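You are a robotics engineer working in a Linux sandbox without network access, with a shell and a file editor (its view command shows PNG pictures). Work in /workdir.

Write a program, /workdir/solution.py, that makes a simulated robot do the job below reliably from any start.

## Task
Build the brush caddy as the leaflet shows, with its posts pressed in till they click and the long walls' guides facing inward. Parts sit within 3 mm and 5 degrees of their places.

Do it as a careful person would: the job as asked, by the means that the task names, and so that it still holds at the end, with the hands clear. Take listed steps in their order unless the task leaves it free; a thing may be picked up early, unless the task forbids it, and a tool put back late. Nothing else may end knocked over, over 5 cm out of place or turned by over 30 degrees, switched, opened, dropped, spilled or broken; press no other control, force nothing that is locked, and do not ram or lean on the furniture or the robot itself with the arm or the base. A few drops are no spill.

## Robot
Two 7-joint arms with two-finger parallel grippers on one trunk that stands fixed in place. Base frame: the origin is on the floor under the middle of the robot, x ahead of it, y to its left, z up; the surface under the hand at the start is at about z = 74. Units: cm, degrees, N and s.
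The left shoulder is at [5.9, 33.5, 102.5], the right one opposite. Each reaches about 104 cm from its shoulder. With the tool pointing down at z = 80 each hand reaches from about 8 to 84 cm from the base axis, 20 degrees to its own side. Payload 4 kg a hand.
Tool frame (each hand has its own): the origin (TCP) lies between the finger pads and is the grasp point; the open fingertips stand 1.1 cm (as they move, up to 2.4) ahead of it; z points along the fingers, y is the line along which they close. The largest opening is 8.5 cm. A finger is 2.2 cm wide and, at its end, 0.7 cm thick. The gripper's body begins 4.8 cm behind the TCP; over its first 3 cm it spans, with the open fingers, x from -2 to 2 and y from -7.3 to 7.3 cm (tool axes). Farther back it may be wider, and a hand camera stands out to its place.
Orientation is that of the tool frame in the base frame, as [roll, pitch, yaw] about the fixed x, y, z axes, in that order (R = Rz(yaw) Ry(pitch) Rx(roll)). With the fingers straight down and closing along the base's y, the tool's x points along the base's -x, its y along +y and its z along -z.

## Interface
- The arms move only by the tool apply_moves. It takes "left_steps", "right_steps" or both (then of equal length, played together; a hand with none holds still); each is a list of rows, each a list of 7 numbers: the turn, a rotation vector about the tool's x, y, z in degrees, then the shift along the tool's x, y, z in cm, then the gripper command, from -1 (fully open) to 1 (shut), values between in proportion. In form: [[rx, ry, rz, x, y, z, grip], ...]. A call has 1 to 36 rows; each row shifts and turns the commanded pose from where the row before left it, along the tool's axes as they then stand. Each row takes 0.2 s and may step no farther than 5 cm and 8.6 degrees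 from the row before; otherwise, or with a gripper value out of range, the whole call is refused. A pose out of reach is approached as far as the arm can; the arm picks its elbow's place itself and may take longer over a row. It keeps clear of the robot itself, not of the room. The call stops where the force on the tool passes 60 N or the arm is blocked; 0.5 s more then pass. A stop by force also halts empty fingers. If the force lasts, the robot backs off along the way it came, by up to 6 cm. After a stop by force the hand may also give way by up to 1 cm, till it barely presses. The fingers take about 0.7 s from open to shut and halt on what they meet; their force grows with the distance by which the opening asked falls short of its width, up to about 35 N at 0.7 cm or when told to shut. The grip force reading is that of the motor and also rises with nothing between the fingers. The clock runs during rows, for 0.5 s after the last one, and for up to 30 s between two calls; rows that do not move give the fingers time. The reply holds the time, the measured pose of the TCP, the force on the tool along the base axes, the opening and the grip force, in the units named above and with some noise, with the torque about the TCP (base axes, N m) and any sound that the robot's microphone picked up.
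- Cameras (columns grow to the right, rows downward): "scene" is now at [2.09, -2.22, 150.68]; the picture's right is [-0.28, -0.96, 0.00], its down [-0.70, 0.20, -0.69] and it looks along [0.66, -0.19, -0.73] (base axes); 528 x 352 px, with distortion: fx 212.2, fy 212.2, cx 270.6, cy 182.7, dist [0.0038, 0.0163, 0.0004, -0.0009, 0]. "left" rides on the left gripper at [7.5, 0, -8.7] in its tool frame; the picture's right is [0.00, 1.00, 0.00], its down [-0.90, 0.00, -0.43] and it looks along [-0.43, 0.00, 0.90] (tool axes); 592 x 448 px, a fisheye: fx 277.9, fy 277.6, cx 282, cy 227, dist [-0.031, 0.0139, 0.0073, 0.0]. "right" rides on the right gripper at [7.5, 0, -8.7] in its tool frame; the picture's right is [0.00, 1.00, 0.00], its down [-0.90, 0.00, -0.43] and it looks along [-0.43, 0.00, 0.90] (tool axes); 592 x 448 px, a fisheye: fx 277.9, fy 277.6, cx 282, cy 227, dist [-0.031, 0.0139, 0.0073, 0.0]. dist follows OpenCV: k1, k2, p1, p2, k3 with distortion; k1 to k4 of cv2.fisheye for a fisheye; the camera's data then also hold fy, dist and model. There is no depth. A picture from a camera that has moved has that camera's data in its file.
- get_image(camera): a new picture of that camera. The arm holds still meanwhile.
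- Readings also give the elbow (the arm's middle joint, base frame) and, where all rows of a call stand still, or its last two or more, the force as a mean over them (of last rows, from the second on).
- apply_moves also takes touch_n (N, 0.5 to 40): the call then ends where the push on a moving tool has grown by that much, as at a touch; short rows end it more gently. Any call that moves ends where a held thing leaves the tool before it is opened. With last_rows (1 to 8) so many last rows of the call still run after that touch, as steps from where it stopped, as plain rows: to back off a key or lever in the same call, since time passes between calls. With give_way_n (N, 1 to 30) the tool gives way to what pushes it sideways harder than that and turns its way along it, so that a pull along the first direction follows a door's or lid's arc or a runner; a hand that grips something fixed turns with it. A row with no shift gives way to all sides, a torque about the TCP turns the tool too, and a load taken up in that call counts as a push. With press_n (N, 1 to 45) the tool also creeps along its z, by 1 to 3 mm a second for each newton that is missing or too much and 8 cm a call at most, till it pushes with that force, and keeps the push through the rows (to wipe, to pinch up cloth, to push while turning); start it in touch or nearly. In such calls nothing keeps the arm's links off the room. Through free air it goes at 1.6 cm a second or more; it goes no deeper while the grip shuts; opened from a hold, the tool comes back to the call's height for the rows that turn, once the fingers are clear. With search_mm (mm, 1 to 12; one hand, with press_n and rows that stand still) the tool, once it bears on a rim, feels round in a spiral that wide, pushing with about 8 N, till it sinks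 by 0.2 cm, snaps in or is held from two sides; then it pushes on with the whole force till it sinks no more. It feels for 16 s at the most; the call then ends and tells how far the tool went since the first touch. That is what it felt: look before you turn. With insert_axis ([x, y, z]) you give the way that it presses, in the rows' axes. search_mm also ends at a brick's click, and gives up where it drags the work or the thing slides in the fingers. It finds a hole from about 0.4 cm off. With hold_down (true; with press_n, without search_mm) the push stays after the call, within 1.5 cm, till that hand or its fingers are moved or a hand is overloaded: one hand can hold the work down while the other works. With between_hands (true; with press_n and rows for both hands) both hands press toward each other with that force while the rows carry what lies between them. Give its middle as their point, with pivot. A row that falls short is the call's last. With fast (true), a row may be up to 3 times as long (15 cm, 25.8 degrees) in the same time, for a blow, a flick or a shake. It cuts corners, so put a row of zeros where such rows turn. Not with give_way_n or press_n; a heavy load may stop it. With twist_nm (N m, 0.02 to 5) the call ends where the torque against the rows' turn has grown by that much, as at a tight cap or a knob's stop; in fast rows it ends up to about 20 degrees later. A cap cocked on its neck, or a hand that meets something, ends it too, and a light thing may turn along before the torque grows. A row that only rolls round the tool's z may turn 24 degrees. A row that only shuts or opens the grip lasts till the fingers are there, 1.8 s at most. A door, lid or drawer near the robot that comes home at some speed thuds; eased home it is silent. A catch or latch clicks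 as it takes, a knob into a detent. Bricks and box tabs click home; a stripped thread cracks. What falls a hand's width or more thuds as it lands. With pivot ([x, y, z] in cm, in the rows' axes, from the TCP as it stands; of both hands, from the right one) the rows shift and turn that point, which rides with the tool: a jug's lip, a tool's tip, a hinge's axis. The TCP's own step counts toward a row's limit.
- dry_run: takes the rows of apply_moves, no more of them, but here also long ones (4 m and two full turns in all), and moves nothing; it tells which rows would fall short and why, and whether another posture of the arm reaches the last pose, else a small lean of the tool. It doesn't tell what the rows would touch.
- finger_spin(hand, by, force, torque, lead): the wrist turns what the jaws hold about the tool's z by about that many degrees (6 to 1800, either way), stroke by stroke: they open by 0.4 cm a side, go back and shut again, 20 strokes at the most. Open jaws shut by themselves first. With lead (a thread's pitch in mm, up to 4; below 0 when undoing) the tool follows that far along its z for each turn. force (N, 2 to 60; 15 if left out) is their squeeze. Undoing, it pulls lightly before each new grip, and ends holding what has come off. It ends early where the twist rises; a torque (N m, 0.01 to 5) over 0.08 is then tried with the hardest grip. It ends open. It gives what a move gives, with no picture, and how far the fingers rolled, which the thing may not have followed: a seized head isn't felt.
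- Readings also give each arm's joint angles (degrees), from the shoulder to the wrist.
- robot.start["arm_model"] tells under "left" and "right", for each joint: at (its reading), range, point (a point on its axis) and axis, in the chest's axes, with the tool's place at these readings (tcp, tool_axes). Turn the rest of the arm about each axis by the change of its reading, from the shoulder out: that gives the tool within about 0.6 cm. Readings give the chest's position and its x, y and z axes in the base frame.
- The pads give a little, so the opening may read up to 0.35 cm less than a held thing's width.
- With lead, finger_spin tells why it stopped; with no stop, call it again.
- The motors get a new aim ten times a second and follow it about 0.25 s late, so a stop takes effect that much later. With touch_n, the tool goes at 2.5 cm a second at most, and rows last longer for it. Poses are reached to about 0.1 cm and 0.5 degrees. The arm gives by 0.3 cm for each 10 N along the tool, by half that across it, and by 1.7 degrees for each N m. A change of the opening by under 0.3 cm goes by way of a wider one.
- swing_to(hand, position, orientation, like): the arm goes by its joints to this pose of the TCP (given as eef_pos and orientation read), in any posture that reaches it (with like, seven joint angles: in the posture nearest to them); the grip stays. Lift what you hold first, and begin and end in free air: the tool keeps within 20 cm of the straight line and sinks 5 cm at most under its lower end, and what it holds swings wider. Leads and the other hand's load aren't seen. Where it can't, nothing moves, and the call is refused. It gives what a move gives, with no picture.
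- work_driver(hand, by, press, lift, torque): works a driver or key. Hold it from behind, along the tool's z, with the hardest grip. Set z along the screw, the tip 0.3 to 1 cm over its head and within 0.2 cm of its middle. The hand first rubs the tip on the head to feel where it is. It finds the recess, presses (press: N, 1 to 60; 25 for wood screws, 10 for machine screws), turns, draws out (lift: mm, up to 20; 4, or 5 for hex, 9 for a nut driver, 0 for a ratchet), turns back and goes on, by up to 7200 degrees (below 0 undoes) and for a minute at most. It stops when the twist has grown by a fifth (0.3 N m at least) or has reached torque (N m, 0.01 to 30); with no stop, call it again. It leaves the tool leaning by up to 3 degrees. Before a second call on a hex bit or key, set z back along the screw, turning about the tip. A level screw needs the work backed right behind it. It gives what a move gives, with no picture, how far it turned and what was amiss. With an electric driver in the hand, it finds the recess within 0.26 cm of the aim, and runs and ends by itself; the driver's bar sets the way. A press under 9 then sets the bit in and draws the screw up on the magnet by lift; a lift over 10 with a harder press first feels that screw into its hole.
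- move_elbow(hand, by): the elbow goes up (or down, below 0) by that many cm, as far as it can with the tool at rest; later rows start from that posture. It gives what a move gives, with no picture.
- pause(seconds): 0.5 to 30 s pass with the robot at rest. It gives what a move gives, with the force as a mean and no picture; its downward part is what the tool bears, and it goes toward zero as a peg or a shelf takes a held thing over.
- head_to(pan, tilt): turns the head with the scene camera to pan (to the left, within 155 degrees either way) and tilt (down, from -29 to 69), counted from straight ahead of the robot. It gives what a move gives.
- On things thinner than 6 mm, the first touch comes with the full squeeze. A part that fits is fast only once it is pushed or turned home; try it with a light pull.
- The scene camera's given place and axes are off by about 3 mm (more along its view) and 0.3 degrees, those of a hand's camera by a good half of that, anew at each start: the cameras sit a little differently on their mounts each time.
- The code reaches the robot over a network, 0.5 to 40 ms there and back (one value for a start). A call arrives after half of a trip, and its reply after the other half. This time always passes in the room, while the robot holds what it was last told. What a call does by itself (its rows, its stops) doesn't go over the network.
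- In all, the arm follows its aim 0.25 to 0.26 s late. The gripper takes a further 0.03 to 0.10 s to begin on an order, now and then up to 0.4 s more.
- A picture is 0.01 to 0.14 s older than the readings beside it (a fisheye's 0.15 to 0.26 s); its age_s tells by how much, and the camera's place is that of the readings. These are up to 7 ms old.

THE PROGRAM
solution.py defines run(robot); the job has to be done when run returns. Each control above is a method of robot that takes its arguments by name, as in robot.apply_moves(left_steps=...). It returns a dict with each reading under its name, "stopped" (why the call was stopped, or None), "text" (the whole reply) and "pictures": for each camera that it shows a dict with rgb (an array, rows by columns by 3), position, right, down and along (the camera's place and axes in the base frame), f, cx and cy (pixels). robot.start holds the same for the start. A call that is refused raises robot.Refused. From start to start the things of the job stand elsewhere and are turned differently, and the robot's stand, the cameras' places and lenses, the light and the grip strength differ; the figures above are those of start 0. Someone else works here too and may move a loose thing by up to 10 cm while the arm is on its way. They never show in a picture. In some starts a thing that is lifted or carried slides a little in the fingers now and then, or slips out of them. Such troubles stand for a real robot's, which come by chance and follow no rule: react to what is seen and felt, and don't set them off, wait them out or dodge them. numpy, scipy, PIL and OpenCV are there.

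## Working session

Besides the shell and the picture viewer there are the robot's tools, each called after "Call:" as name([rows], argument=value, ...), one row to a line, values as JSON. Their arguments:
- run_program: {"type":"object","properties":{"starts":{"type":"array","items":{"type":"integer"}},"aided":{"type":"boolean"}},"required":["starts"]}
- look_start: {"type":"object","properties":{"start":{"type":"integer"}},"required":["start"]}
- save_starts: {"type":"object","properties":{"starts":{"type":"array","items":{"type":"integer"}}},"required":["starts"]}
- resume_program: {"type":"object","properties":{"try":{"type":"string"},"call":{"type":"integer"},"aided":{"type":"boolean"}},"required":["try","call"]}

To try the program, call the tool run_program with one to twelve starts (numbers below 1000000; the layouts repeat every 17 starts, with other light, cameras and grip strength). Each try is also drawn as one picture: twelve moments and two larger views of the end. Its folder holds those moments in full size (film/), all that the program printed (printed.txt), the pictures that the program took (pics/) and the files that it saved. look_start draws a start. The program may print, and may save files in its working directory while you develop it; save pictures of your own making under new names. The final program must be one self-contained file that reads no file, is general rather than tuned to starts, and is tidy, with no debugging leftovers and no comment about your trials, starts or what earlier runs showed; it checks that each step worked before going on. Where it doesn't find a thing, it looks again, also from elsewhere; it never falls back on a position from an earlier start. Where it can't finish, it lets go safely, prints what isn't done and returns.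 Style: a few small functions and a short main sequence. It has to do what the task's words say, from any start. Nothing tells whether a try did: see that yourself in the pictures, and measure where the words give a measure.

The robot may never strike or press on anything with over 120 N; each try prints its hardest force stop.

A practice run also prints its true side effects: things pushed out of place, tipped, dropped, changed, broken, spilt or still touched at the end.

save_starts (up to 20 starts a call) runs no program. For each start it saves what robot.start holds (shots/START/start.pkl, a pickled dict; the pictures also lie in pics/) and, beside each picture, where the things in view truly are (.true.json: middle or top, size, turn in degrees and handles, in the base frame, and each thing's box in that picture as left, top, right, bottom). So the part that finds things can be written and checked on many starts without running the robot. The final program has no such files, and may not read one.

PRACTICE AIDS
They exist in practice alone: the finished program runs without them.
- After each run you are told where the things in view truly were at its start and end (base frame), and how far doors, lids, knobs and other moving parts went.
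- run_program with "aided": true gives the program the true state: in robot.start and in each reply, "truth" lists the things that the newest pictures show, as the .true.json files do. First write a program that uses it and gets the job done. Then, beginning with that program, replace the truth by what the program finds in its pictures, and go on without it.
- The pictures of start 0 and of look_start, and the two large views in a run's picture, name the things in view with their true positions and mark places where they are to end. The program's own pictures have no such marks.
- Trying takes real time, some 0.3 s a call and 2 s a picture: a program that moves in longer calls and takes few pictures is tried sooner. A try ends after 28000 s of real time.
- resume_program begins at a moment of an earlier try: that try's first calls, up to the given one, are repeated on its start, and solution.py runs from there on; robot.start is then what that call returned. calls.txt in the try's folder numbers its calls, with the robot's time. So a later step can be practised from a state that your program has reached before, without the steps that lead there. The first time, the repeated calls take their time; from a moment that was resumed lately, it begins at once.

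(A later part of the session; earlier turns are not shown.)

```bash
cd /workdir; ls; ls src dev runs; cat src/a_geo.py
```

```text
dev
pics
runs
shots
solution.py
src
start0
dev:
cal1.py
cal2.py
calf.py
col.py
collect.py
lib0.py
lib1.py
t.py
t1.py
vw.py

runs:
002_start0
003_start0
004_start0
005_start2
005_start3
005_start9
006_start12
006_start2
006_start3
006_start5
006_start8
006_start9

src:
a_geo.py
b_see.py
"""Builds the brush caddy: grate, posts, long walls, end walls, divider, rim.

Poses are 4x4 matrices in the robot's base frame (cm, degrees). Parts are found by colour and
measured by fitting their outlines to the hand cameras' pictures. One hand carries a part while
the other looks on from the side.
"""
from itertools import product

import cv2
import numpy as np
from numpy.linalg import inv, norm
from scipy.ndimage import gaussian_filter1d, map_coordinates
from scipy.spatial.transform import Rotation

TABLE = 74.0
SIGNS = (1, -1)


class Trouble(Exception):
    """A step has not worked."""


# ---------------------------------------------------------------- geometry

def frame(at=(0, 0, 0), yaw=0, pitch=0, roll=0):
    pose = np.eye(4)
    pose[:3, :3] = Rotation.from_euler("xyz", [roll, pitch, yaw], degrees=True).as_matrix()
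    pose[:3, 3] = at
    return pose


def from_step(step):
    """The pose given by a shift and a rotation vector."""
    pose = frame(step[:3])
    pose[:3, :3] = Rotation.from_rotvec(step[3:], degrees=True).as_matrix()
    return pose


def to_step(pose):
    return np.r_[pose[:3, 3], Rotation.from_matrix(pose[:3, :3]).as_rotvec(degrees=True)]


def place(pose, points):
    return np.asarray(points) @ pose[:3, :3].T + pose[:3, 3]


def raised(pose, by):
    return frame((0, 0, by)) @ pose


def heading(pose):
    return np.degrees(np.arctan2(-pose[0, 1], pose[1, 1]))


def unit(vectors):
    return vectors / (norm(vectors, axis=-1, keepdims=True) + 1e-12)


def box(x, y, z, rounding=0.05):
    """A box as a row: low corner, high corner, radius of its edges. A number n means -n to n."""
    spans = np.array([(-s, s) if np.isscalar(s) else sorted(s) for s in (x, y, z)])
    return np.r_[spans[:, 0], spans[:, 1], rounding]


def depth_in(boxes, points):
    """How deep each point lies in the boxes (below 0: how far outside)."""
    points = points[:, None]
    return np.minimum(points - boxes[:, :3], boxes[:, 3:6] - points).min(2).max(1)


def crossed(boxes, points, eye, margin, behind=0.0):
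    """Whether the line of sight from each point to the eye passes through a box."""
    margin = np.reshape(margin, (-1, 1))
    ray = (eye - points)[:, None] + 1e-9
    low = (boxes[:, :3] - margin - points[:, None]) / ray
    high = (boxes[:, 3:6] + margin - points[:, None]) / ray
    enter, leave = np.minimum(low, high).max(2), np.maximum(low, high).min(2)
    return ((enter < leave) & (leave > -behind) & (enter < 1)).any(1)


# ---------------------------------------------------------------- the kit

def box_edges(solid):
    """Points on a box's edges, as rows: point, the normals of the two faces there, radius."""
    low, high, axes = solid[:3], solid[3:6], np.eye(3)
    for (along, a, b), sa, sb in product([(0, 1, 2), (1, 0, 2), (2, 0, 1)], SIGNS, SIGNS):
        count = max(2, round((high - low)[along] / 0.4))
        for share in (np.arange(count) + 1) / (count + 1):
            point = (low + high + (sa * axes[a] + sb * axes[b] + (2 * share - 1) * axes[along])
                     * (high - low)) / 2
            yield np.r_[point, sa * axes[a], sb * axes[b], solid[6]]


class Shape:
    """Boxes of one colour, and the lips of openings in their top (point, way into the opening)."""

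    def __init__(self, name, colour, boxes, lips=()):
        self.name, self.colour, self.boxes = name, colour, np.array(boxes)
        edges = np.array([edge for solid in self.boxes for edge in box_edges(solid)])
        point, a, b = edges[:, :3], edges[:, 3:6], edges[:, 6:9]
        joint = np.maximum(depth_in(self.boxes, point + 0.02 * (a - b)),
                           depth_in(self.boxes, point + 0.02 * (b - a))) > 0
        lips = np.reshape([np.r_[at, 0, 0, 1, way, 0, 0] for at, way in lips], (-1, 10))
        self.edges = np.vstack([edges[~joint], lips])
        self.is_lip = np.arange(len(self.edges)) >= (~joint).sum()


CORNERS = [(7.4 * sx, 3.9 * sy, 0) for sx, sy in product(SIGNS, SIGNS)]
AROUND = [np.array([np.cos(a), np.sin(a)]) for a in np.arange(8) * np.pi / 4]

# The origin is in the middle of the top for flat parts, and of the foot for upright ones.
BASE = Shape("base", "dark", [box(9, 5.5, (-1.35, 0), 0.08)])
GRATE = Shape("drain grate", "grey",
              [box(5.95, 2.45, (-0.4, 0))] + [box(5.95, (2.05 * s, 2.45 * s), (-1.8, 0)) for s in SIGNS],
              [((0.9 * i - 4.95 + 0.22 * s, y, 0), (-s, 0))
               for i, s, y in product(range(12), SIGNS, (-1.2, 0, 1.2))]
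              + [((0.9 * i - 4.95, 1.8 * s, 0), (0, -s)) for i, s in product(range(12), SIGNS)])
POST = Shape("post", "dark",
             [box((0.3 * sx, sx), (0.3 * sy, sy), (0, 9), 0.1) for sx, sy in product(SIGNS, SIGNS)]
             + [box(0.5, 0.5, (-1, 9)), box(0.38, 0.38, (8, 10), 0.37)])
LONG_WALL = Shape("long wall", "teal", [box(6.8, 0.2, (0, 8.6))]
                  + [box((0.3 * s, 0.55 * s), (0, 0.7), (0, 8.5)) for s in SIGNS])
END_WALL = Shape("end wall", "teal", [box(3.3, 0.2, (0, 8.6))])
DIVIDER = Shape("divider", "orange", [box(3.6, 0.2, (0, 7.7))])
RIM = Shape("top rim", "grey",
            [box(8.6, (3.1 * s, 5.1 * s), (-0.8, 0)) for s in SIGNS]
            + [box((6.4 * s, 8.6 * s), 5.1, (-0.8, 0)) for s in SIGNS],
            [(np.add(corner, np.r_[0.48 * way, 0]), -way) for corner, way in product(CORNERS, AROUND)])


class Part:
    def __init__(self, shape, pose):
        self.shape, self.pose = shape, pose


def shift_all(parts, change):
    for part in parts:
        part.pose = change @ part.pose


def fingertip(width):
    """How far the fingertips stand ahead of the TCP at this opening."""
    return np.sqrt(32.66 - (width / 2 - 0.55) ** 2) - 3.27


def hand_boxes(width):
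    """The gripper in its tool frame: body, wrist, camera, then each finger's pad, back and links."""
    tip, half = fingertip(width), width / 2
    boxes = [box(2, 4.3, (-8, -4.8)), box(4.5, 4.5, (-31, -8)), box((4, 9.5), 2, (-13, -9.2))]
    for s in SIGNS:
        boxes += [box(1.1, (s * half, s * (half + 0.75)), (tip - 3.8, tip)),
                  box(0.8, (s * half, s * (half + 1.35)), (tip - 3.8, tip - 0.5)),
                  box(1.9, (s * half, s * (half + 3.1)), (-7, tip - 3.5))]
    return np.array(boxes)
```

```bash
cd /workdir; cat src/b_see.py; cat dev/t.py; cat dev/t1.py
```

```text
# ---------------------------------------------------------------- seeing

# Weights of red, green and blue by which each colour stands out from whatever lies behind it.
CONTRAST = {"dark": (-0.2, -0.6, -0.2), "grey": (0, 0, 1), "teal": (-1, 0.5, 0.5), "orange": (0.6, 0, -0.7)}
PROFILE_STEP = 0.5


class View:
    """A hand camera's picture, its colours scaled so that the green table top reads (1, 1, 1)."""

    def __init__(self, picture, hand, grippers):
        self.lens, self.hand, self.grippers = picture, hand, grippers
        self.given = frame(picture["position"])
        self.given[:3, :3] = np.transpose([picture[axis] for axis in ("right", "down", "along")])
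        rgb = np.asarray(picture["rgb"], np.float32)
        r, g, b = rgb.transpose(2, 0, 1)
        table = (g > 1.04 * r) & (g > 1.02 * b) & (r > 0.6 * g) & (g > 50)
        self.rgb = rgb / (np.median(rgb[table], 0) if table.mean() > 0.01 else np.float32([115, 137, 118]))

    @property
    def pose(self):
        return self.given @ self.hand.mount

    def project(self, points):
        x, y, z = np.moveaxis(place(inv(self.pose), points), -1, 0)
        radius = np.hypot(x, y) + 1e-9
        angle = np.arctan2(radius, z)
        scale = angle * np.polyval([*self.lens["dist"][::-1], 1], angle ** 2) / radius
        return np.stack([x * scale * self.lens["f"] + self.lens["cx"],
                         y * scale * self.lens["fy"] + self.lens["cy"]], -1)

    def shows(self, points, others=()):
        """Which points lie in the picture, not hidden by a gripper or by the other parts."""
        pixel = self.project(points)
        seen = ((pixel > 4) & (pixel < np.array(self.rgb.shape[1::-1]) - 5)).all(1)
        seen &= norm(pixel - (self.lens["cx"], self.lens["cy"]), axis=1) < self.lens["f"]
        for pose, boxes in self.grippers + [(part.pose, part.shape.boxes) for part in others]:
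            back = inv(pose)
            seen[seen] = ~crossed(boxes, place(back, points[seen]), place(back, self.pose[:3, 3]), 0.1)
        return seen

    def mask(self, colour):
        r, g, b = cv2.GaussianBlur(self.rgb, (0, 0), 0.7).transpose(2, 0, 1)
        tests = {"dark": lambda: (g < 0.68) & (r > 1.02 * g) & (r < 1.6 * g) & (b > 0.9 * g),
                 "grey": lambda: (b > 0.85) & (b > 1.1 * g) & (b > r) & (r > 0.95 * g),
                 "teal": lambda: (r < 0.72 * g) & (b > 0.95 * g),
                 "orange": lambda: (r > 1.65 * g) & (b < 0.75 * g) & (g > 0.3)}
        return tests[colour]().astype(np.float32)


def outline(view, part, others):
    """The visible points of a part's outline: places, pixels, outward normals in the picture."""
    shape, eye = part.shape, place(inv(part.pose), view.pose[:3, 3])
    point, a, b, radius = np.split(shape.edges, [3, 6, 9], axis=1)
    ray, along = unit(eye - point), np.cross(a, b)
    front_a, front_b = (ray * a).sum(1) > 0, (ray * b).sum(1) > 0
    out = np.cross(along, ray)
    keep = np.where(shape.is_lip, ray[:, 2] > 0.4, front_a != front_b) & (norm(out, axis=1) > 0.3)
    out = unit(out) * np.sign((out * np.where(shape.is_lip[:, None], b, a + b)).sum(1, keepdims=True))
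    point = point + radius * (out - a - b)
    keep &= shape.is_lip | ~crossed(shape.boxes, point + 0.06 * out, eye, -0.3 * shape.boxes[:, 6], behind=1)
    keep[keep] = view.shows(place(part.pose, point[keep]), others)
    point, along, out = (place(part.pose, p[keep]) for p in (point, point + 0.01 * along, point + 0.01 * out))
    pixel = view.project(point)
    normal = unit(view.project(along) - pixel)[:, ::-1] * (1, -1)
    normal *= np.sign(((view.project(out) - pixel) * normal).sum(1, keepdims=True))
    return point, pixel, normal


def edge_profiles(view, part, others, offsets):
    """Per outline point: its place, pixels moved per cm, and the edge strength at the offsets."""
    point, pixel, normal = outline(view, part, others)
    slope = np.stack([((view.project(point + 0.01 * axis) - pixel) * normal).sum(1) / 0.01
                      for axis in np.eye(3)], 1)
    spots = (pixel[:, None, None] + offsets[:, None, None] * normal[:, None, None]
             + np.arange(-2, 3)[:, None] * (normal[:, ::-1] * (1, -1))[:, None, None])
    level = map_coordinates(view.rgb @ np.float32(CONTRAST[part.shape.colour]),
                            [spots[..., 1], spots[..., 0]], order=1, mode="nearest").mean(2)
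    return point, slope, -gaussian_filter1d(level, 0.8 / PROFILE_STEP, order=1, mode="nearest") / PROFILE_STEP


def by_motion(pose, points, slope):
    """Pixels moved for each cm and degree that the points move along and about the pose's axes."""
    slope = slope @ pose[:3, :3]
    return np.hstack([slope, np.radians(np.cross(place(inv(pose), points), slope))])


def best_guess(motion, strength, offsets):
    """The step, in units of its expected spread, that lays most points on edges."""
    random, best = np.random.default_rng(0), np.zeros((1, motion.shape[1]))
    support = np.clip(strength, 0, None) / (abs(strength) + 0.05)
    for spread in (1, 0.5, 0.25, 0.12, 0.06):
        blur = max(0.5, 0.4 * spread * np.median(norm(motion, axis=1)))
        smooth = gaussian_filter1d(support, blur / PROFILE_STEP, mode="constant")
        smooth[:, [0, -1]] = 0
        steps = np.vstack([best, best[random.integers(len(best), size=1200)]
                           + spread * random.normal(size=(1200, motion.shape[1]))])
        index = np.clip(np.rint((steps @ motion.T - offsets[0]) / PROFILE_STEP), 0, len(offsets) - 1)
        score = smooth[np.arange(len(smooth)), index.astype(int)].mean(1)
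        best = steps[np.argsort(-score * np.exp(-0.01 * (steps ** 2).sum(1)))[:12]]
    return best[0]


def nearest_edges(strength, offsets):
    """For each point the offset of the edge that it belongs to, and a weight for that edge."""
    before, here, after = strength[:, :-2], strength[:, 1:-1], strength[:, 2:]
    peaks = np.where((here >= before) & (here > after) & (here > 0.015), here, 0)
    pick = np.arange(len(peaks)), (peaks * np.exp(-(2 * offsets[1:-1] / offsets[-1]) ** 2)).argmax(1)
    bend = np.minimum(before - 2 * here + after, -1e-9)[pick]
    offset = offsets[1:-1][pick[1]] + PROFILE_STEP * np.clip((before - after)[pick] / (2 * bend), -1, 1)
    return offset, np.minimum(peaks[pick] / 0.04, 1)


def fit(parts, views, spread, scene=(), calibrate=()):
    """Moves the parts, as one body, onto their outlines; returns the share that matches in each view.

    spread: the expected error along and about the first part's axes. The cameras of the hands in
    calibrate are corrected at the same time.
    """
    spread = np.r_[spread, [0.3, 0.3, 0.4, 0.3, 0.3, 0.3] * len(calibrate)]
    total = np.zeros(len(spread))
    for reach in (24, 4, 3, 3):
        offsets = np.arange(-reach, reach + 0.1, PROFILE_STEP)
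        motion, strength, source = [], [], []
        for (number, view), part in product(enumerate(views), parts):
            others = [other for other in {*scene, *parts} if other is not part]
            point, slope, profile = edge_profiles(view, part, others, offsets)
            motion.append(np.hstack([by_motion(parts[0].pose, point, slope)] + [
                -by_motion(view.pose, point, slope) * (hand is view.hand) for hand in calibrate]))
            strength.append(profile)
            source += [number] * len(point)
        motion, strength = np.vstack(motion) * spread, np.vstack(strength)
        if len(motion) < 12:
            return np.zeros(len(views))
        if reach > 4:
            step = best_guess(motion, strength, offsets)
        else:
            offset, weight = nearest_edges(strength, offsets)
            step = np.zeros(len(spread))
            for tolerance in (reach / 3, 0.6, 0.4, 0.4, 0.4):
                weighted = motion.T * weight / (1 + ((offset - motion @ step) / tolerance) ** 2)
                step = np.linalg.solve(weighted @ motion + np.eye(len(step)), weighted @ offset - total)
        total += step
        steps = (step * spread).reshape(-1, 6)
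        shift_all(parts, parts[0].pose @ from_step(steps[0]) @ inv(parts[0].pose))
        for hand, change in zip(calibrate, steps[1:]):
            hand.mount = hand.mount @ from_step(change)
    match = weight * (abs(offset - motion @ step) < 0.9)
    return np.bincount(source, match, len(views)) / np.maximum(np.bincount(source, None, len(views)), 12)


GRID = 0.3
GRID_X, GRID_Y = np.arange(26, 94, GRID), np.arange(-70, 62, GRID)


def colour_map(views, colour, heights, others):
    """How often each spot over the table shows the colour, leaving out the other parts."""
    spots = np.stack(np.meshgrid(GRID_X, GRID_Y, np.mean(heights)), -1).reshape(-1, 3)
    hits, looks = np.zeros((2, len(GRID_Y), len(GRID_X)), np.float32)
    for view in views:
        seen, mask = view.shows(spots, others).reshape(hits.shape), view.mask(colour)
        for z in heights:
            pixel = view.project(spots + (0, 0, z - np.mean(heights))).reshape(*hits.shape, 2)
            hits += seen * cv2.remap(mask, pixel.astype(np.float32), None, cv2.INTER_LINEAR)
            looks += seen
    return hits / (looks + 0.2), looks > 0


def footprint(parts, yaw):
    """A pattern that is positive on the turned parts and negative just around them."""
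    cover = np.zeros((101, 101), np.uint8)
    turn = frame(yaw=yaw) @ frame(-parts[0].pose[:3, 3])
    for part in parts:
        for solid in part.shape.boxes:
            corners = place(turn @ part.pose, list(product(*solid[:6].reshape(2, 3).T)))
            hull = cv2.convexHull(np.int32((corners[:, :2] / GRID + 50) * 16))
            cv2.fillConvexPoly(cover, hull, 1, shift=4)
    ring = cv2.dilate(cover, cv2.getStructuringElement(cv2.MORPH_ELLIPSE, (11, 11))) - cover
    return np.float32(cover / cover.sum() - ring / ring.sum())


def candidates(parts, views, yaws, others=(), count=3):
    """The changes of pose that lay the parts on the best patches of their colour."""
    shape, pose = parts[0].shape, parts[0].pose
    levels = place(pose, shape.edges[:, :3])[:, 2]
    heights = [levels.max()] if np.ptp(levels) < 5 else np.linspace(levels.max() - 6.5, levels.max() - 1.5, 4)
    colours, seen = colour_map(views, shape.colour, heights, others)
    scores = np.array([cv2.filter2D(colours, -1, footprint(parts, yaw)) for yaw in yaws]) * seen
    changes = []
    for _ in range(count):
        turn, row, column = np.unravel_index(scores.argmax(), scores.shape)
        if scores.max() > 0.12:
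            changes.append(frame((GRID_X[column], GRID_Y[row], pose[2, 3]), yaws[turn]) @ frame(-pose[:3, 3]))
        scores[:, max(row - 8, 0):row + 9, max(column - 8, 0):column + 9] = 0
    return changes
import pickle,time,json,glob,sys,os
import numpy as np
np.set_printoptions(precision=2,suppress=True,linewidth=200)
exec(open('/workdir/src/a_geo.py').read()+open('/workdir/src/b_see.py').read())
class H:
    def __init__(s,n): s.name=n; s.mount=np.eye(4)
def mkviews(S,hands):
    V={}
    for s in S:
        st=s['state']
        g=[(frame(st[h+'_eef_pos'],*st[h+'_orientation'][::-1]),hand_boxes(st[h+'_width'])) for h in hands]
        V[s['tag']+s['hand'][0]]=View(s['pic'],hands[s['hand']],g)
    return V
def draw(view,parts,scene=(),z=2,crop=True,size=None):
    im=cv2.resize((255*(view.lens['rgb']/255.)**.7).astype(np.uint8),None,fx=z,fy=z,interpolation=cv2.INTER_CUBIC); A=[]
    for p in parts:
        o=[q for q in {*scene,*parts} if q is not p]
        off=np.arange(-3,3.1,.5)
        _,px,n=outline(view,p,o)
        if not len(px): continue
        d,w=nearest_edges(edge_profiles(view,p,o,off)[2],off); A.append(px)
        for u,dd,ww in zip(px,d,w):
            cv2.circle(im,tuple(np.int32(((u+.5)*z-.5)*16)),16,(0,255,0) if abs(dd)<.9 and ww>.5 else (255,0,0),-1,cv2.LINE_AA,4)
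    if crop and A:
        A=np.vstack(A)*z; c=(A.min(0)+A.max(0))/2; h=np.ptp(A,axis=0).max()/2+15*z
        im=cv2.getRectSubPix(im,(int(2*h),int(2*h)),tuple(map(float,c)))
    if size: im=cv2.resize(im,(size,size) if crop else (size,size*448//592),interpolation=cv2.INTER_AREA)
    return im[::-1,::-1]
def save(n,ims,cols=4):
    ims=list(ims); ims+=[ims[0]*0]*(-len(ims)%cols)
    cv2.imwrite(n,np.vstack([np.hstack(ims[i:i+cols]) for i in range(0,len(ims),cols)])[...,::-1])
def st(T): return np.r_[T[:3,3],Rotation.from_matrix(T[:3,:3]).as_euler('xyz',degrees=True)]
exec(open('/workdir/dev/t.py').read())
FLAT=(.5,.5,.1,.1,.1,2)
ims=[]
for s in (2,5,8,12,3,9):
    S,_=pickle.load(open(f'runs/006_start{s}/shots.pkl','rb'))
    hands={n:H(n) for n in('left','right')}; V=mkviews(S,hands); vs=list(V.values()); sv=vs[:4]
    T={}
    for x in S:
        for t in x['truth']:
            if 'size' in t: T[t['name']]=(t['centre'],t['yaw'],t['tilt'])
    t0=time.time()
    base=Part(BASE,frame((0,0,75.55)))
    shift_all([base],candidates([base],sv,np.arange(0,180,3))[0]); print(s,'base',st(base.pose),T['caddy base'],time.time()-t0)
    q=fit([base],vs,FLAT,calibrate=list(hands.values())); print('   ',q,st(base.pose),[to_step(h.mount) for h in hands.values()],time.time()-t0)
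    rim=Part(RIM,frame((0,0,77.4)));shift_all([rim],candidates([rim],sv,np.arange(0,180,3))[0]); print('  rim',st(rim.pose),T['top rim'])
    q=fit([rim],vs,FLAT); print('   ',q,st(rim.pose))
    posts=[Part(POST,frame((0,6*i,75.65))) for i in range(4)]
    shift_all(posts,candidates(posts,sv,np.arange(-90,90,2))[0]); print('  post',st(posts[0].pose),T['corner post'])
    q=fit(posts,vs,FLAT,[rim]); print('   ',q,st(posts[0].pose))
    walls=[Part(LONG_WALL,frame((x,0,74.6),90)) for x in (0,5.5)]+[Part(END_WALL,frame((-5.95,y,74.6),90)) for y in (-5.8,5.8)]
    shift_all(walls,candidates(walls,sv,np.arange(-180,180,3))[0]); print('  wall',st(walls[0].pose),T['long wall panel'])
    q=fit(walls,vs,FLAT); print('   ',q,st(walls[0].pose))
    dv=Part(DIVIDER,frame((0,0,74.6)));shift_all([dv],candidates([dv],sv,np.arange(0,180,3))[0]); print('  div',st(dv.pose),T['dividing panel'])
    q=fit([dv],vs,FLAT,walls); print('   ',q,st(dv.pose))
    g=Part(GRATE,frame((0,0,76.6)));c=candidates([g],sv,np.arange(0,180,4),[rim]+posts); print('  grate',[st(k@g.pose) for k in c],T['drain grate'])
    shift_all([g],c[0]); q=fit([g],vs,(.7,.5,.7,4,8,4),[rim,base]+posts); print('   ',q,st(g.pose),time.time()-t0)
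    al=[base,rim,g,dv]+posts+walls
    if s==5: ims+=[draw(V[k],al,crop=False,size=888) for k in ('Ar','Bl','Cr','Dr')]
save('/tmp/a.png',ims,2)
```

```bash
cd /workdir; cat dev/collect.py; cat dev/vw.py; cat dev/lib1.py | head -80
```

```text
import numpy as np, pickle, cv2
from scipy.spatial.transform import Rotation as Rot
np.set_printoptions(precision=2,suppress=True,linewidth=200)
def frame(at=(0,0,0),yaw=0,pitch=0,roll=0):
    T=np.eye(4); T[:3,:3]=Rot.from_euler('xyz',[roll,pitch,yaw],degrees=True).as_matrix(); T[:3,3]=at; return T
DOWN=frame(pitch=180)
def tool(at,yaw,tilt=0): return frame(at,yaw,-tilt)@DOWN
def aimed(at,yaw,tilt,dist): return tool(at,yaw,tilt)@frame(np.array([.43,0,-.903])*dist-[7.5,0,-8.7])
class Bot:
    def __init__(s,robot): s.robot=robot; s.r=robot.start
    def pose(s,h): return frame(s.r[h+'_eef_pos'],*s.r[h+'_orientation'][::-1])
    def split(s,h,T):
        side=1 if h=='left' else -1
        y=np.degrees(np.arctan2(-T[0,1],T[1,1])); y=side*((side*y+40)%360-40)
        return np.r_[T[:3,3],y,Rot.from_matrix((frame(yaw=-y)@T@DOWN)[:3,:3]).as_rotvec(degrees=True)]
    def go(s,goals):
        ends={h:(s.split(h,s.pose(h)),s.split(h,T)) for h,T in goals.items()}
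        n=int(max(max(np.linalg.norm((b-a)[:3])/4.5,(abs((b-a)[3])+np.linalg.norm((b-a)[4:]))/8.4) for a,b in ends.values()))+1
        rows={}
        for h,(a,b) in ends.items():
            P=[]
            for q in np.linspace(a,b,n+1):
                T=np.eye(4);T[:3,:3]=Rot.from_rotvec(q[4:],degrees=True).as_matrix()
                P.append(frame(q[:3],q[3])@T@DOWN)
            D=[np.linalg.inv(p)@q for p,q in zip(P,P[1:])]
            rows[h+'_steps']=[[*map(float,Rot.from_matrix(d[:3,:3]).as_rotvec(degrees=True)),*map(float,d[:3,3]),-1.0] for d in D]
        for i in range(0,n,36): s.r=s.robot.apply_moves(**{k:v[i:i+36] for k,v in rows.items()})
        for h,T in goals.items():
            E=np.linalg.inv(T)@s.pose(h); e=np.linalg.norm(E[:3,3]); a=np.degrees(Rot.from_matrix(E[:3,:3]).magnitude())
            s.log.append((h,T,s.pose(h),s.r[h+'_joint angles'],s.r[h+'_elbow']))
            if e>.6 or a>1.2 or s.r['stopped']: print('SHORT',h,T[:3,3],round(e,2),round(a,1),s.r[h+'_joint angles'],s.r['stopped'])
def run(robot):
    b=Bot(robot); b.log=[]; shots=[]
    H={'left':1,'right':-1}
    def snap(tag):
        b.r=robot.pause(seconds=.5)
        for h in H:
            r=robot.get_image(camera=h)
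            shots.append(dict(tag=tag,hand=h,pic=r['pictures'][h],truth=r['truth'],state={k:v for k,v in b.r.items() if k not in('pictures','truth','text')}))
    base=np.array([t for t in robot.start['truth'] if t['name']=='caddy base'][0]['centre'])
    b.go({h:tool((45,22*s,105),15*s,5) for h,s in H.items()}); snap('A')
    b.go({h:tool((62,28*s,103),25*s,5) for h,s in H.items()}); snap('B')
    b.go({h:tool((base[0]-2,base[1]+17*s,94),170*s) for h,s in H.items()}); snap('C')
    b.go({h:aimed((*base[:2],88),285*s,35,35) for h,s in H.items()}); snap('D')
    pickle.dump((shots,b.log),open('shots.pkl','wb'))
import numpy as np, cv2, pickle
def project(cam, P):
    P=np.asarray(P,float)-cam['position']
    x,y,z=P@cam['right'],P@cam['down'],P@cam['along']
    k=cam['dist']
    if cam['model']=='fisheye':
        r=np.hypot(x,y)+1e-12; t=np.arctan2(r,z); t2=t*t
        s=t*(1+t2*(k[0]+t2*(k[1]+t2*(k[2]+t2*k[3]))))/r
        u,v=x*s,y*s
    else:
        x,y=x/z,y/z; r2=x*x+y*y; s=1+r2*(k[0]+r2*(k[1]+r2*k[4]))
        u=x*s+2*k[2]*x*y+k[3]*(r2+2*x*x); v=y*s+k[2]*(r2+2*y*y)+2*k[3]*x*y
    return np.stack([u*cam['f']+cam['cx'],v*cam['fy']+cam['cy']],-1)
def plane(cam,c,a,b,w,h,res):
    i,j=np.meshgrid((np.arange(int(w/res))+.5)*res-w/2,(np.arange(int(h/res))+.5)*res-h/2)
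    P=np.array(c)+i[...,None]*np.array(a)+j[...,None]*np.array(b)
    uv=project(cam,P).astype(np.float32)
    return cv2.remap(cam['rgb'],uv[...,0],uv[...,1],cv2.INTER_CUBIC)
def save(n,im): cv2.imwrite(n,im[...,::-1] if im.ndim==3 else im)
def gam(im,g=0.55): return (255*(im/255.)**g).astype(np.uint8)
def grid(im,w,h,res,step=1.0):
    im=im.copy()
    for x in np.arange(-int(w/2),int(w/2)+.01,step):
        u=int(round((x+w/2)/res-.5)); cv2.line(im,(u,0),(u,8 if x%5 else 16),(255,0,0),1); cv2.line(im,(u,im.shape[0]-8),(u,im.shape[0]),(255,0,0),1)
    for y in np.arange(-int(h/2),int(h/2)+.01,step):
        v=int(round((y+h/2)/res-.5)); cv2.line(im,(0,v),(8 if y%5 else 16,v),(255,0,0),1)
    return im
def ax(yaw):
    c,s=np.cos(np.radians(yaw)),np.sin(np.radians(yaw))
    return np.array([c,s,0]),np.array([s,-c,0])
import numpy as np, pickle, cv2
from scipy.spatial.transform import Rotation as Rot
np.set_printoptions(precision=2,suppress=True,linewidth=200)
DOWN = np.diag([-1.0, 1.0, -1.0])
def rz(d): return Rot.from_euler('z', d, degrees=True).as_matrix()
def ry(d): return Rot.from_euler('y', d, degrees=True).as_matrix()
def rx(d): return Rot.from_euler('x', d, degrees=True).as_matrix()
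def tool(yaw,tilt=0,roll=0): return rz(yaw)@ry(-tilt)@rx(roll)@DOWN
class Arm:
    def __init__(s, robot, name):
        s.robot, s.name = robot, name
        s.side=1 if name=='left' else -1
        s.r = robot.start; s.grip=-1.0
    @property
    def p(s): return np.array(s.r[s.name+'_eef_pos'], float)
    @property
    def R(s): return Rot.from_euler('xyz', s.r[s.name+'_orientation'], degrees=True).as_matrix()
    def split(s,R):
        y=np.degrees(np.arctan2(-R[0,1],R[1,1]))
        y=s.side*((s.side*y+60)%360-60)
        return y,Rot.from_matrix(rz(-y)@R@DOWN).as_rotvec()
    def rows(s,p,R,step=4.5):
        p0,R0=s.p,s.R
        (y0,t0),(y1,t1)=s.split(R0),s.split(R)
        n=int(max(1,np.ceil(np.linalg.norm(p-p0)/step),np.ceil((abs(y1-y0)+np.degrees(np.linalg.norm(t1-t0)))/8.3)))
        rows=[];Rc=R0
        for k in np.arange(1,n+1)/n:
            Rn=rz(y0+k*(y1-y0))@Rot.from_rotvec(t0+k*(t1-t0)).as_matrix()@DOWN
            rows.append([*Rot.from_matrix(Rc.T@Rn).as_rotvec(degrees=True),*(Rc.T@(p-p0)/n),s.grip]); Rc=Rn
        return [[float(x) for x in r] for r in rows]
    def send(s,rows,**kw):
        for i in range(0,len(rows),36):
            s.r = s.robot.apply_moves(**{s.name+'_steps':rows[i:i+36]}, **kw)
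        return s.r
    def go(s,p,R=None,step=4.5,still=0,**kw):
        p=np.array(p,float); R = s.R if R is None else R
        s.send(s.rows(p,R,step)+[[0,0,0,0,0,0,s.grip]]*still,**kw)
        print(s.name,'go',p,'err',s.p-p,Rot.from_matrix(s.R@R.T).as_rotvec(degrees=True),s.r[s.name+'_joint angles'],s.r['stopped'],s.r[s.name+'_ft_force'],s.r[s.name+'_width'])
        return s.r
    def fingers(s,w):
        s.grip=1-2*w/8.5
        s.send([[0,0,0,0,0,0,s.grip]]); print('width',s.r[s.name+'_width'],s.r[s.name+'_finger_force'])
    def look(s,target,dist,R):
        along=R@np.array([-0.43,0,0.903])
        return s.go(np.array(target)-along*dist-R@np.array([7.5,0,-8.7]),R)
def extra(r):
    return [l for l in r['text'].split('\n') if not l.startswith(('left_','right_','chest','head','t:','left joints','right joints'))]
```

View /workdir/start0/pics/000_scene.png

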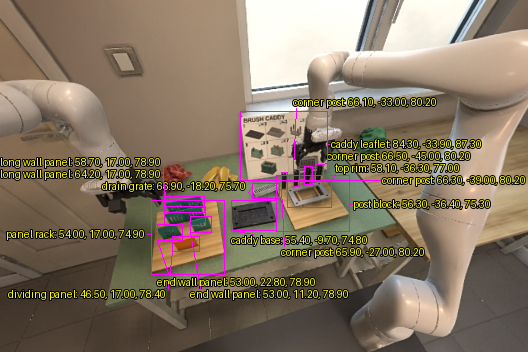

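View /tmp/a.png

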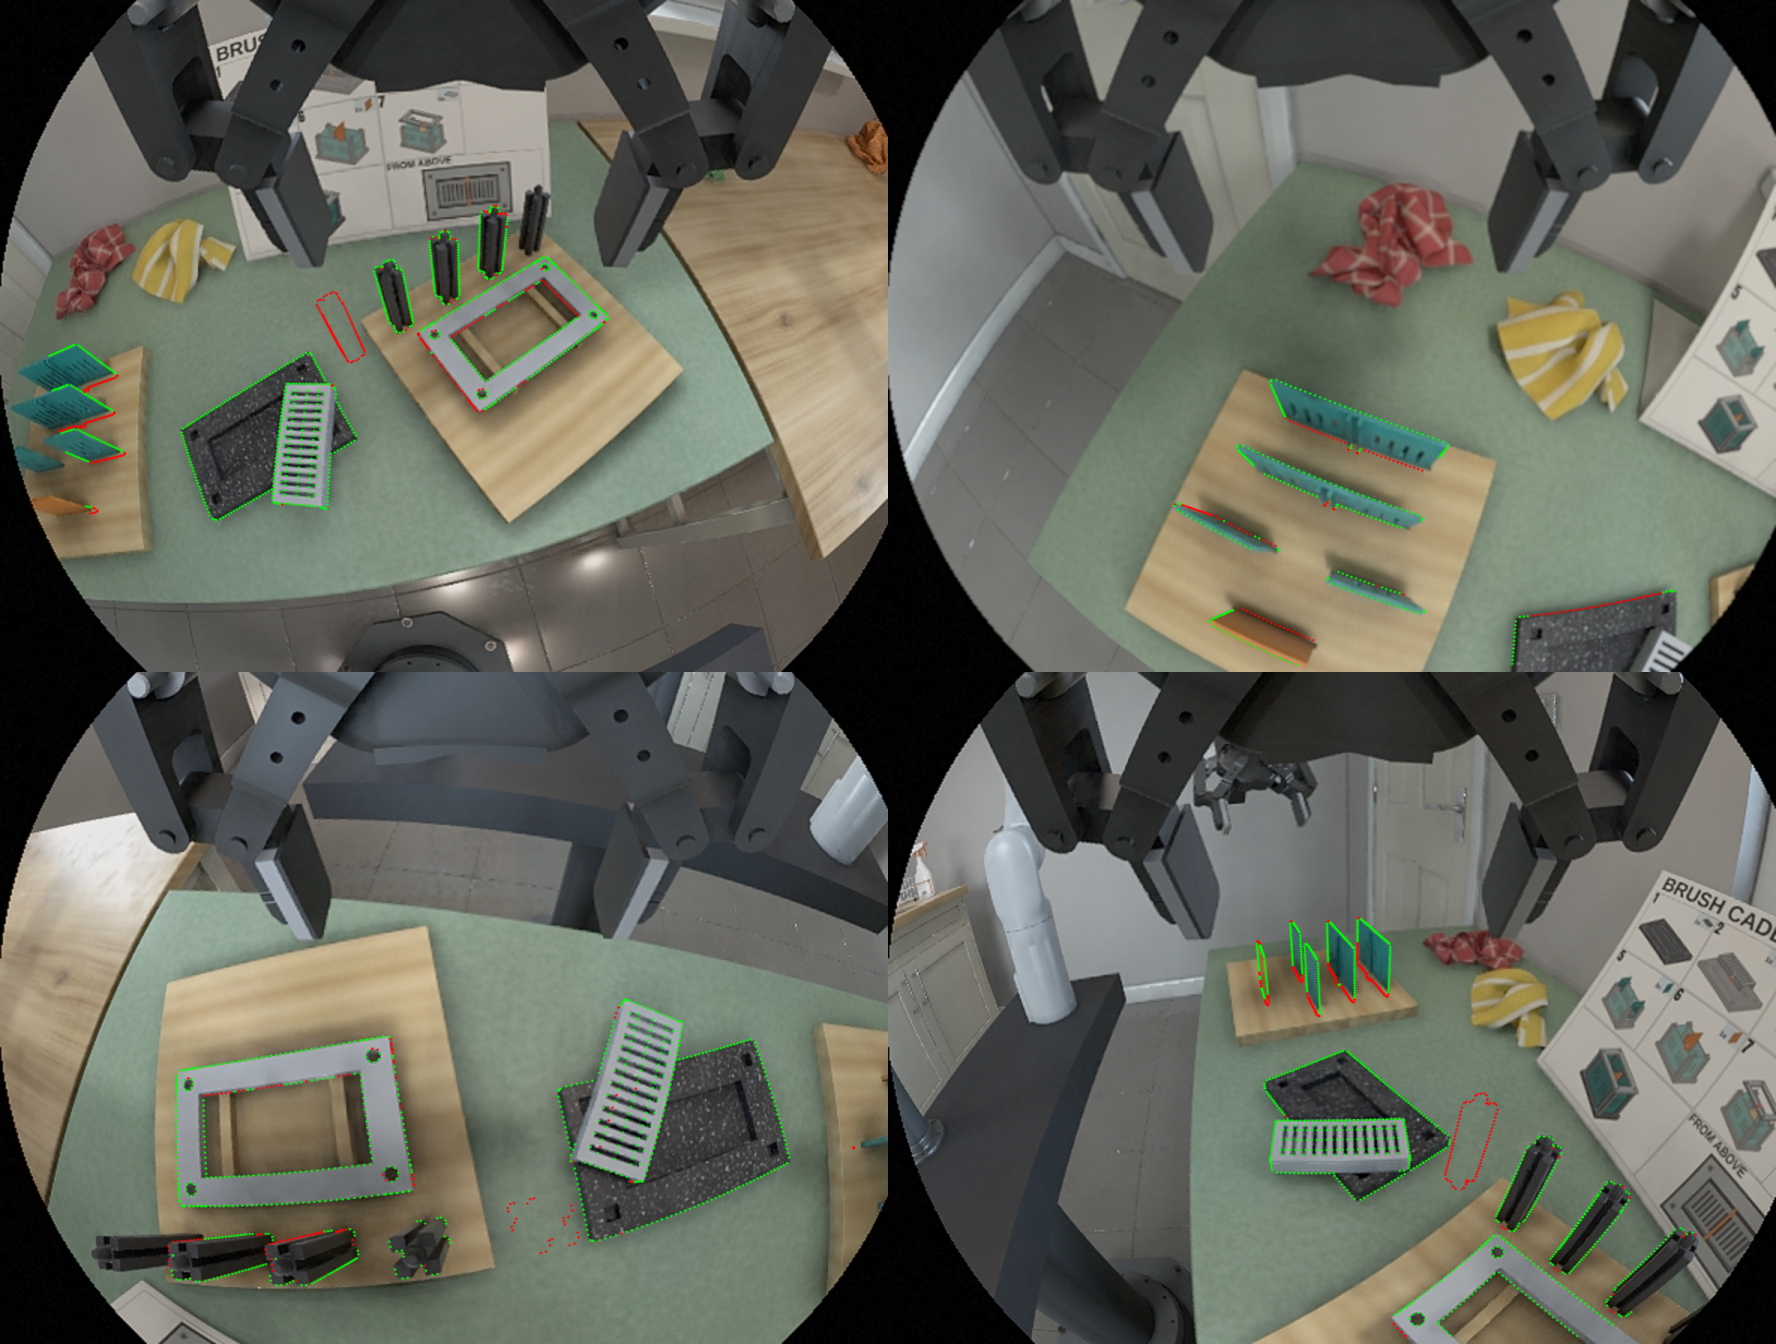

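```bash
cd /workdir; cat shots/0/pics/*scene*.true.json | head -c 3500; echo; ls shots/0 shots/0/pics; python3 -c "
import pickle
s=pickle.load(open('shots/0/start.pkl','rb'))
print(s.keys()); print(s['arm_model'])"
```

```text
{"time_s": 0.0, "things": [{"name": "caddy base", "centre": [55.4, -9.7, 74.8], "size": [18.0, 11.0, 1.6], "yaw": -94.0, "tilt": 0, "foot_top_z": [74.0, 75.6], "box": [231, 200, 276, 230]}, {"name": "drain grate", "centre": [66.9, -18.2, 75.7], "size": [11.9, 4.9, 1.8], "yaw": -80.0, "tilt": 21, "foot_top_z": [74.0, 77.4], "box": [252, 183, 279, 198]}, {"name": "long wall panel", "centre": [64.2, 17.0, 78.9], "size": [13.6, 0.9, 8.6], "yaw": -90.0, "tilt": 0, "foot_top_z": [74.6, 83.2], "box": [165, 196, 204, 212]}, {"name": "end wall panel", "centre": [53.0, 22.8, 78.9], "size": [6.6, 0.4, 8.6], "yaw": -90.0, "tilt": 0, "foot_top_z": [74.6, 83.2], "box": [157, 224, 182, 240]}, {"name": "long wall panel", "centre": [58.7, 17.0, 78.9], "size": [13.6, 0.9, 8.6], "yaw": -90.0, "tilt": 0, "foot_top_z": [74.6, 83.2], "box": [164, 206, 205, 225]}, {"name": "end wall panel", "centre": [53.0, 11.2, 78.9], "size": [6.6, 0.4, 8.6], "yaw": -90.0, "tilt": 0, "foot_top_z": [74.6, 83.2], "box": [190, 216, 211, 232]}, {"name": "dividing panel", "centre": [46.5, 17.0, 78.4], "size": [7.2, 0.4, 7.7], "yaw": -90.0, "tilt": 0, "foot_top_z": [74.6, 82.3], "box": [172, 236, 199, 251]}, {"name": "top rim", "centre": [58.1, -36.3, 77.0], "size": [17.2, 10.2, 0.8], "yaw": -88.0, "tilt": 0, "foot_top_z": [76.6, 77.4], "box": [287, 181, 331, 207]}, {"name": "corner post", "centre": [65.9, -27.0, 80.2], "size": [2.0, 2.0, 11.0], "yaw": -88.0, "tilt": 0, "foot_top_z": [74.7, 85.6], "box": [281, 172, 287, 189]}, {"name": "corner post", "centre": [66.1, -33.0, 80.2], "size":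 [2.0, 2.0, 11.0], "yaw": -88.0, "tilt": 0, "foot_top_z": [74.7, 85.6], "box": [293, 169, 299, 186]}, {"name": "corner post", "centre": [66.3, -39.0, 80.2], "size": [2.0, 2.0, 11.0], "yaw": -88.0, "tilt": 0, "foot_top_z": [74.7, 85.6], "box": [304, 166, 312, 184]}, {"name": "corner post", "centre": [66.5, -45.0, 80.2], "size": [2.0, 2.0, 11.0], "yaw": -88.0, "tilt": 0, "foot_top_z": [74.7, 85.6], "box": [315, 164, 323, 181]}, {"name": "post block", "centre": [56.3, -36.4, 75.3], "size": [25.0, 26.0, 2.6], "yaw": -88.0, "tilt": 0, "foot_top_z": [74.0, 76.6], "box": [276, 175, 349, 231]}, {"name": "panel rack", "centre": [54.0, 17.0, 74.9], "size": [25.0, 26.0, 1.8], "yaw": -90.0, "tilt": 0, "foot_top_z": [74.0, 75.8], "box": [151, 200, 224, 274]}, {"name": "caddy leaflet", "centre": [84.3, -33.9, 87.3], "size": [42.0, 19.3, 26.5], "yaw": -95.0, "tilt": 0, "foot_top_z": [74.0, 100.5], "box": [240, 111, 327, 180]}]}
shots/0:
pics
start.pkl

shots/0/pics:
000_left.json
000_left.png
000_left.true.json
000_right.json
000_right.png
000_right.true.json
000_scene.json
000_scene.png
000_scene.true.json
dict_keys(['stopped', 'text', 't', 'left_eef_pos', 'left_orientation', 'left_ft_force', 'left_wrist_torque', 'left_width', 'left_finger_force', 'left_joint angles', 'left_elbow', 'right_eef_pos', 'right_orientation', 'right_ft_force', 'right_wrist_torque', 'right_width', 'right_finger_force', 'right_joint angles', 'right_elbow', 'chest position', 'chest axes', 'head pan, tilt', 'pictures', 'arm_model'])
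{'left': {'at': [-9.79, 23.11, -32.05, 88.3, 12.61, 72.2, 155.91], 'range': [[-175.0, 175.0], [-126.0, 126.0], [-175.0, 175.0], [2.0, 145.0], [-175.0, 175.0], [-117.0, 117.0], [-175.0, 175.0]], 'point': [[6.0, 33.0, -12.84], [5.91, 33.53, 0.0], [13.94, 35.56, 19.35], [21.86, 36.38, 38.83], [39.77, 27.7, 32.6], [48.98, 23.57, 29.37], [48.97, 23.55, 12.62]], 'axis': [[0.0, 0.0, -1.0], [-0.17, 0.9854, 0.0], [0.3869, 0.0667, 0.9197], [0.3368, 0.9182, -0.2083], [0.8695, -0.3882, -0.3053], [0.4076, 0.9132, -0.0004], [0.0003, -0.0006, -1.0]], 'slides': [False, False, False, False, False, False, False], 'tcp': [48.98, 23.54, -1.58], 'tool_axes': [[-1.0, -0.0007, -0.0003], [-0.0007, 1.0, -0.0006], [0.0003, -0.0006, -1.0]]}, 'right': {'at': [-29.36, 33.93, -52.19, 80.58, 26.76, 78.36, 156.66], 'range': [[-175.0, 175.0], [-126.0, 126.0], [-175.0, 175.0], [2.0, 145.0], [-175.0, 175.0], [-117.0, 117.0], [-175.0, 175.0]], 'point': [[6.0, -33.0, -12.84], [5.74, -33.47, 0.0], [15.66, -39.78, 17.46], [25.72, -44.99, 35.19], [44.29, -36.35, 31.27], [53.8, -32.22, 29.13], [53.8, -32.21, 12.38]], 'axis': [[0.0, 0.0, 1.0], [0.4904, 0.8715, 0.0], [-0.4864, 0.2737, -0.8297], [-0.2707, 0.8557, 0.441], [-0.8991, -0.3884, 0.2018], [-0.3966, 0.918, 0.0], [0.0, 0.0, 1.0]], 'slides': [False, False, False, False, False, False, False], 'tcp': [53.8, -32.21, -1.82], 'tool_axes': [[-1.0, -0.0004, 0.0], [-0.0004, 1.0, 0.0], [0.0, 0.0, -1.0]]}}
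```

```bash
cd /workdir; cat > /tmp/lay.py <<'E'
import json,glob,numpy as np
for s in range(17):
    T={}
    for f in glob.glob(f'shots/{s}/pics/*.true.json'):
        for t in json.load(open(f))['things']:
            if 'size' in t: T[(t['name'],tuple(t['centre']))]=t
    g=lambda n:[t for k,t in T.items() if k[0]==n]
    L=g('caddy leaflet')[0]; a=np.radians(L['yaw']+90); n=np.array([np.cos(a),np.sin(a)]); u=np.array([-n[1],n[0]])
    d=lambda t:(round(-(np.array(t['centre'][:2])-L['centre'][:2])@n-L['size'][1]/2,1),round((np.array(t['centre'][:2])-L['centre'][:2])@u))
    b=g('caddy base')[0]; gr=g('drain grate'); 
    print(s,'base',b['centre'][:2],b['yaw'],d(b),'grate',[(x['centre'],x['yaw'],x['tilt'],d(x)) for x in gr],'post',min(d(p) for p in g('corner post')),'rack',g('panel rack')[0]['centre'][:2],'blk',g('post block')[0]['centre'][:2])
E
python3 /tmp/lay.py | sed 's/np.float64//g'
```

```text
0 base [55.4, -9.7] -94.0 ((21.2), 22) grate [([66.9, -18.2, 75.7], -80.0, 21, ((9.1), 14))] post ((7.1), -13) rack [54.0, 17.0] blk [56.3, -36.4]
1 base [48.4, -11.8] -6.0 ((22.5), 13) grate [([48.6, -51.3, 75.7], 14.0, 21, ((18.9), -26))] post ((11.9), -13) rack [49.0, 22.0] blk [47.0, -34.6]
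2 base [47.4, -0.6] -74.0 ((23.0), 26) grate [([39.3, 0.0, 76.1], -119.0, 12, ((31.2), 27))] post ((6.7), 0) rack [48.1, 28.0] blk [53.6, -30.1]Traceback (most recent call last):
  File "/tmp/lay.py", line 8, in <module>
    L=g('caddy leaflet')[0]; a=np.radians(L['yaw']+90); n=np.array([np.cos(a),np.sin(a)]); u=np.array([-n[1],n[0]])
      ~~~~~~~~~~~~~~~~~~^^^
IndexError: list index out of range
```

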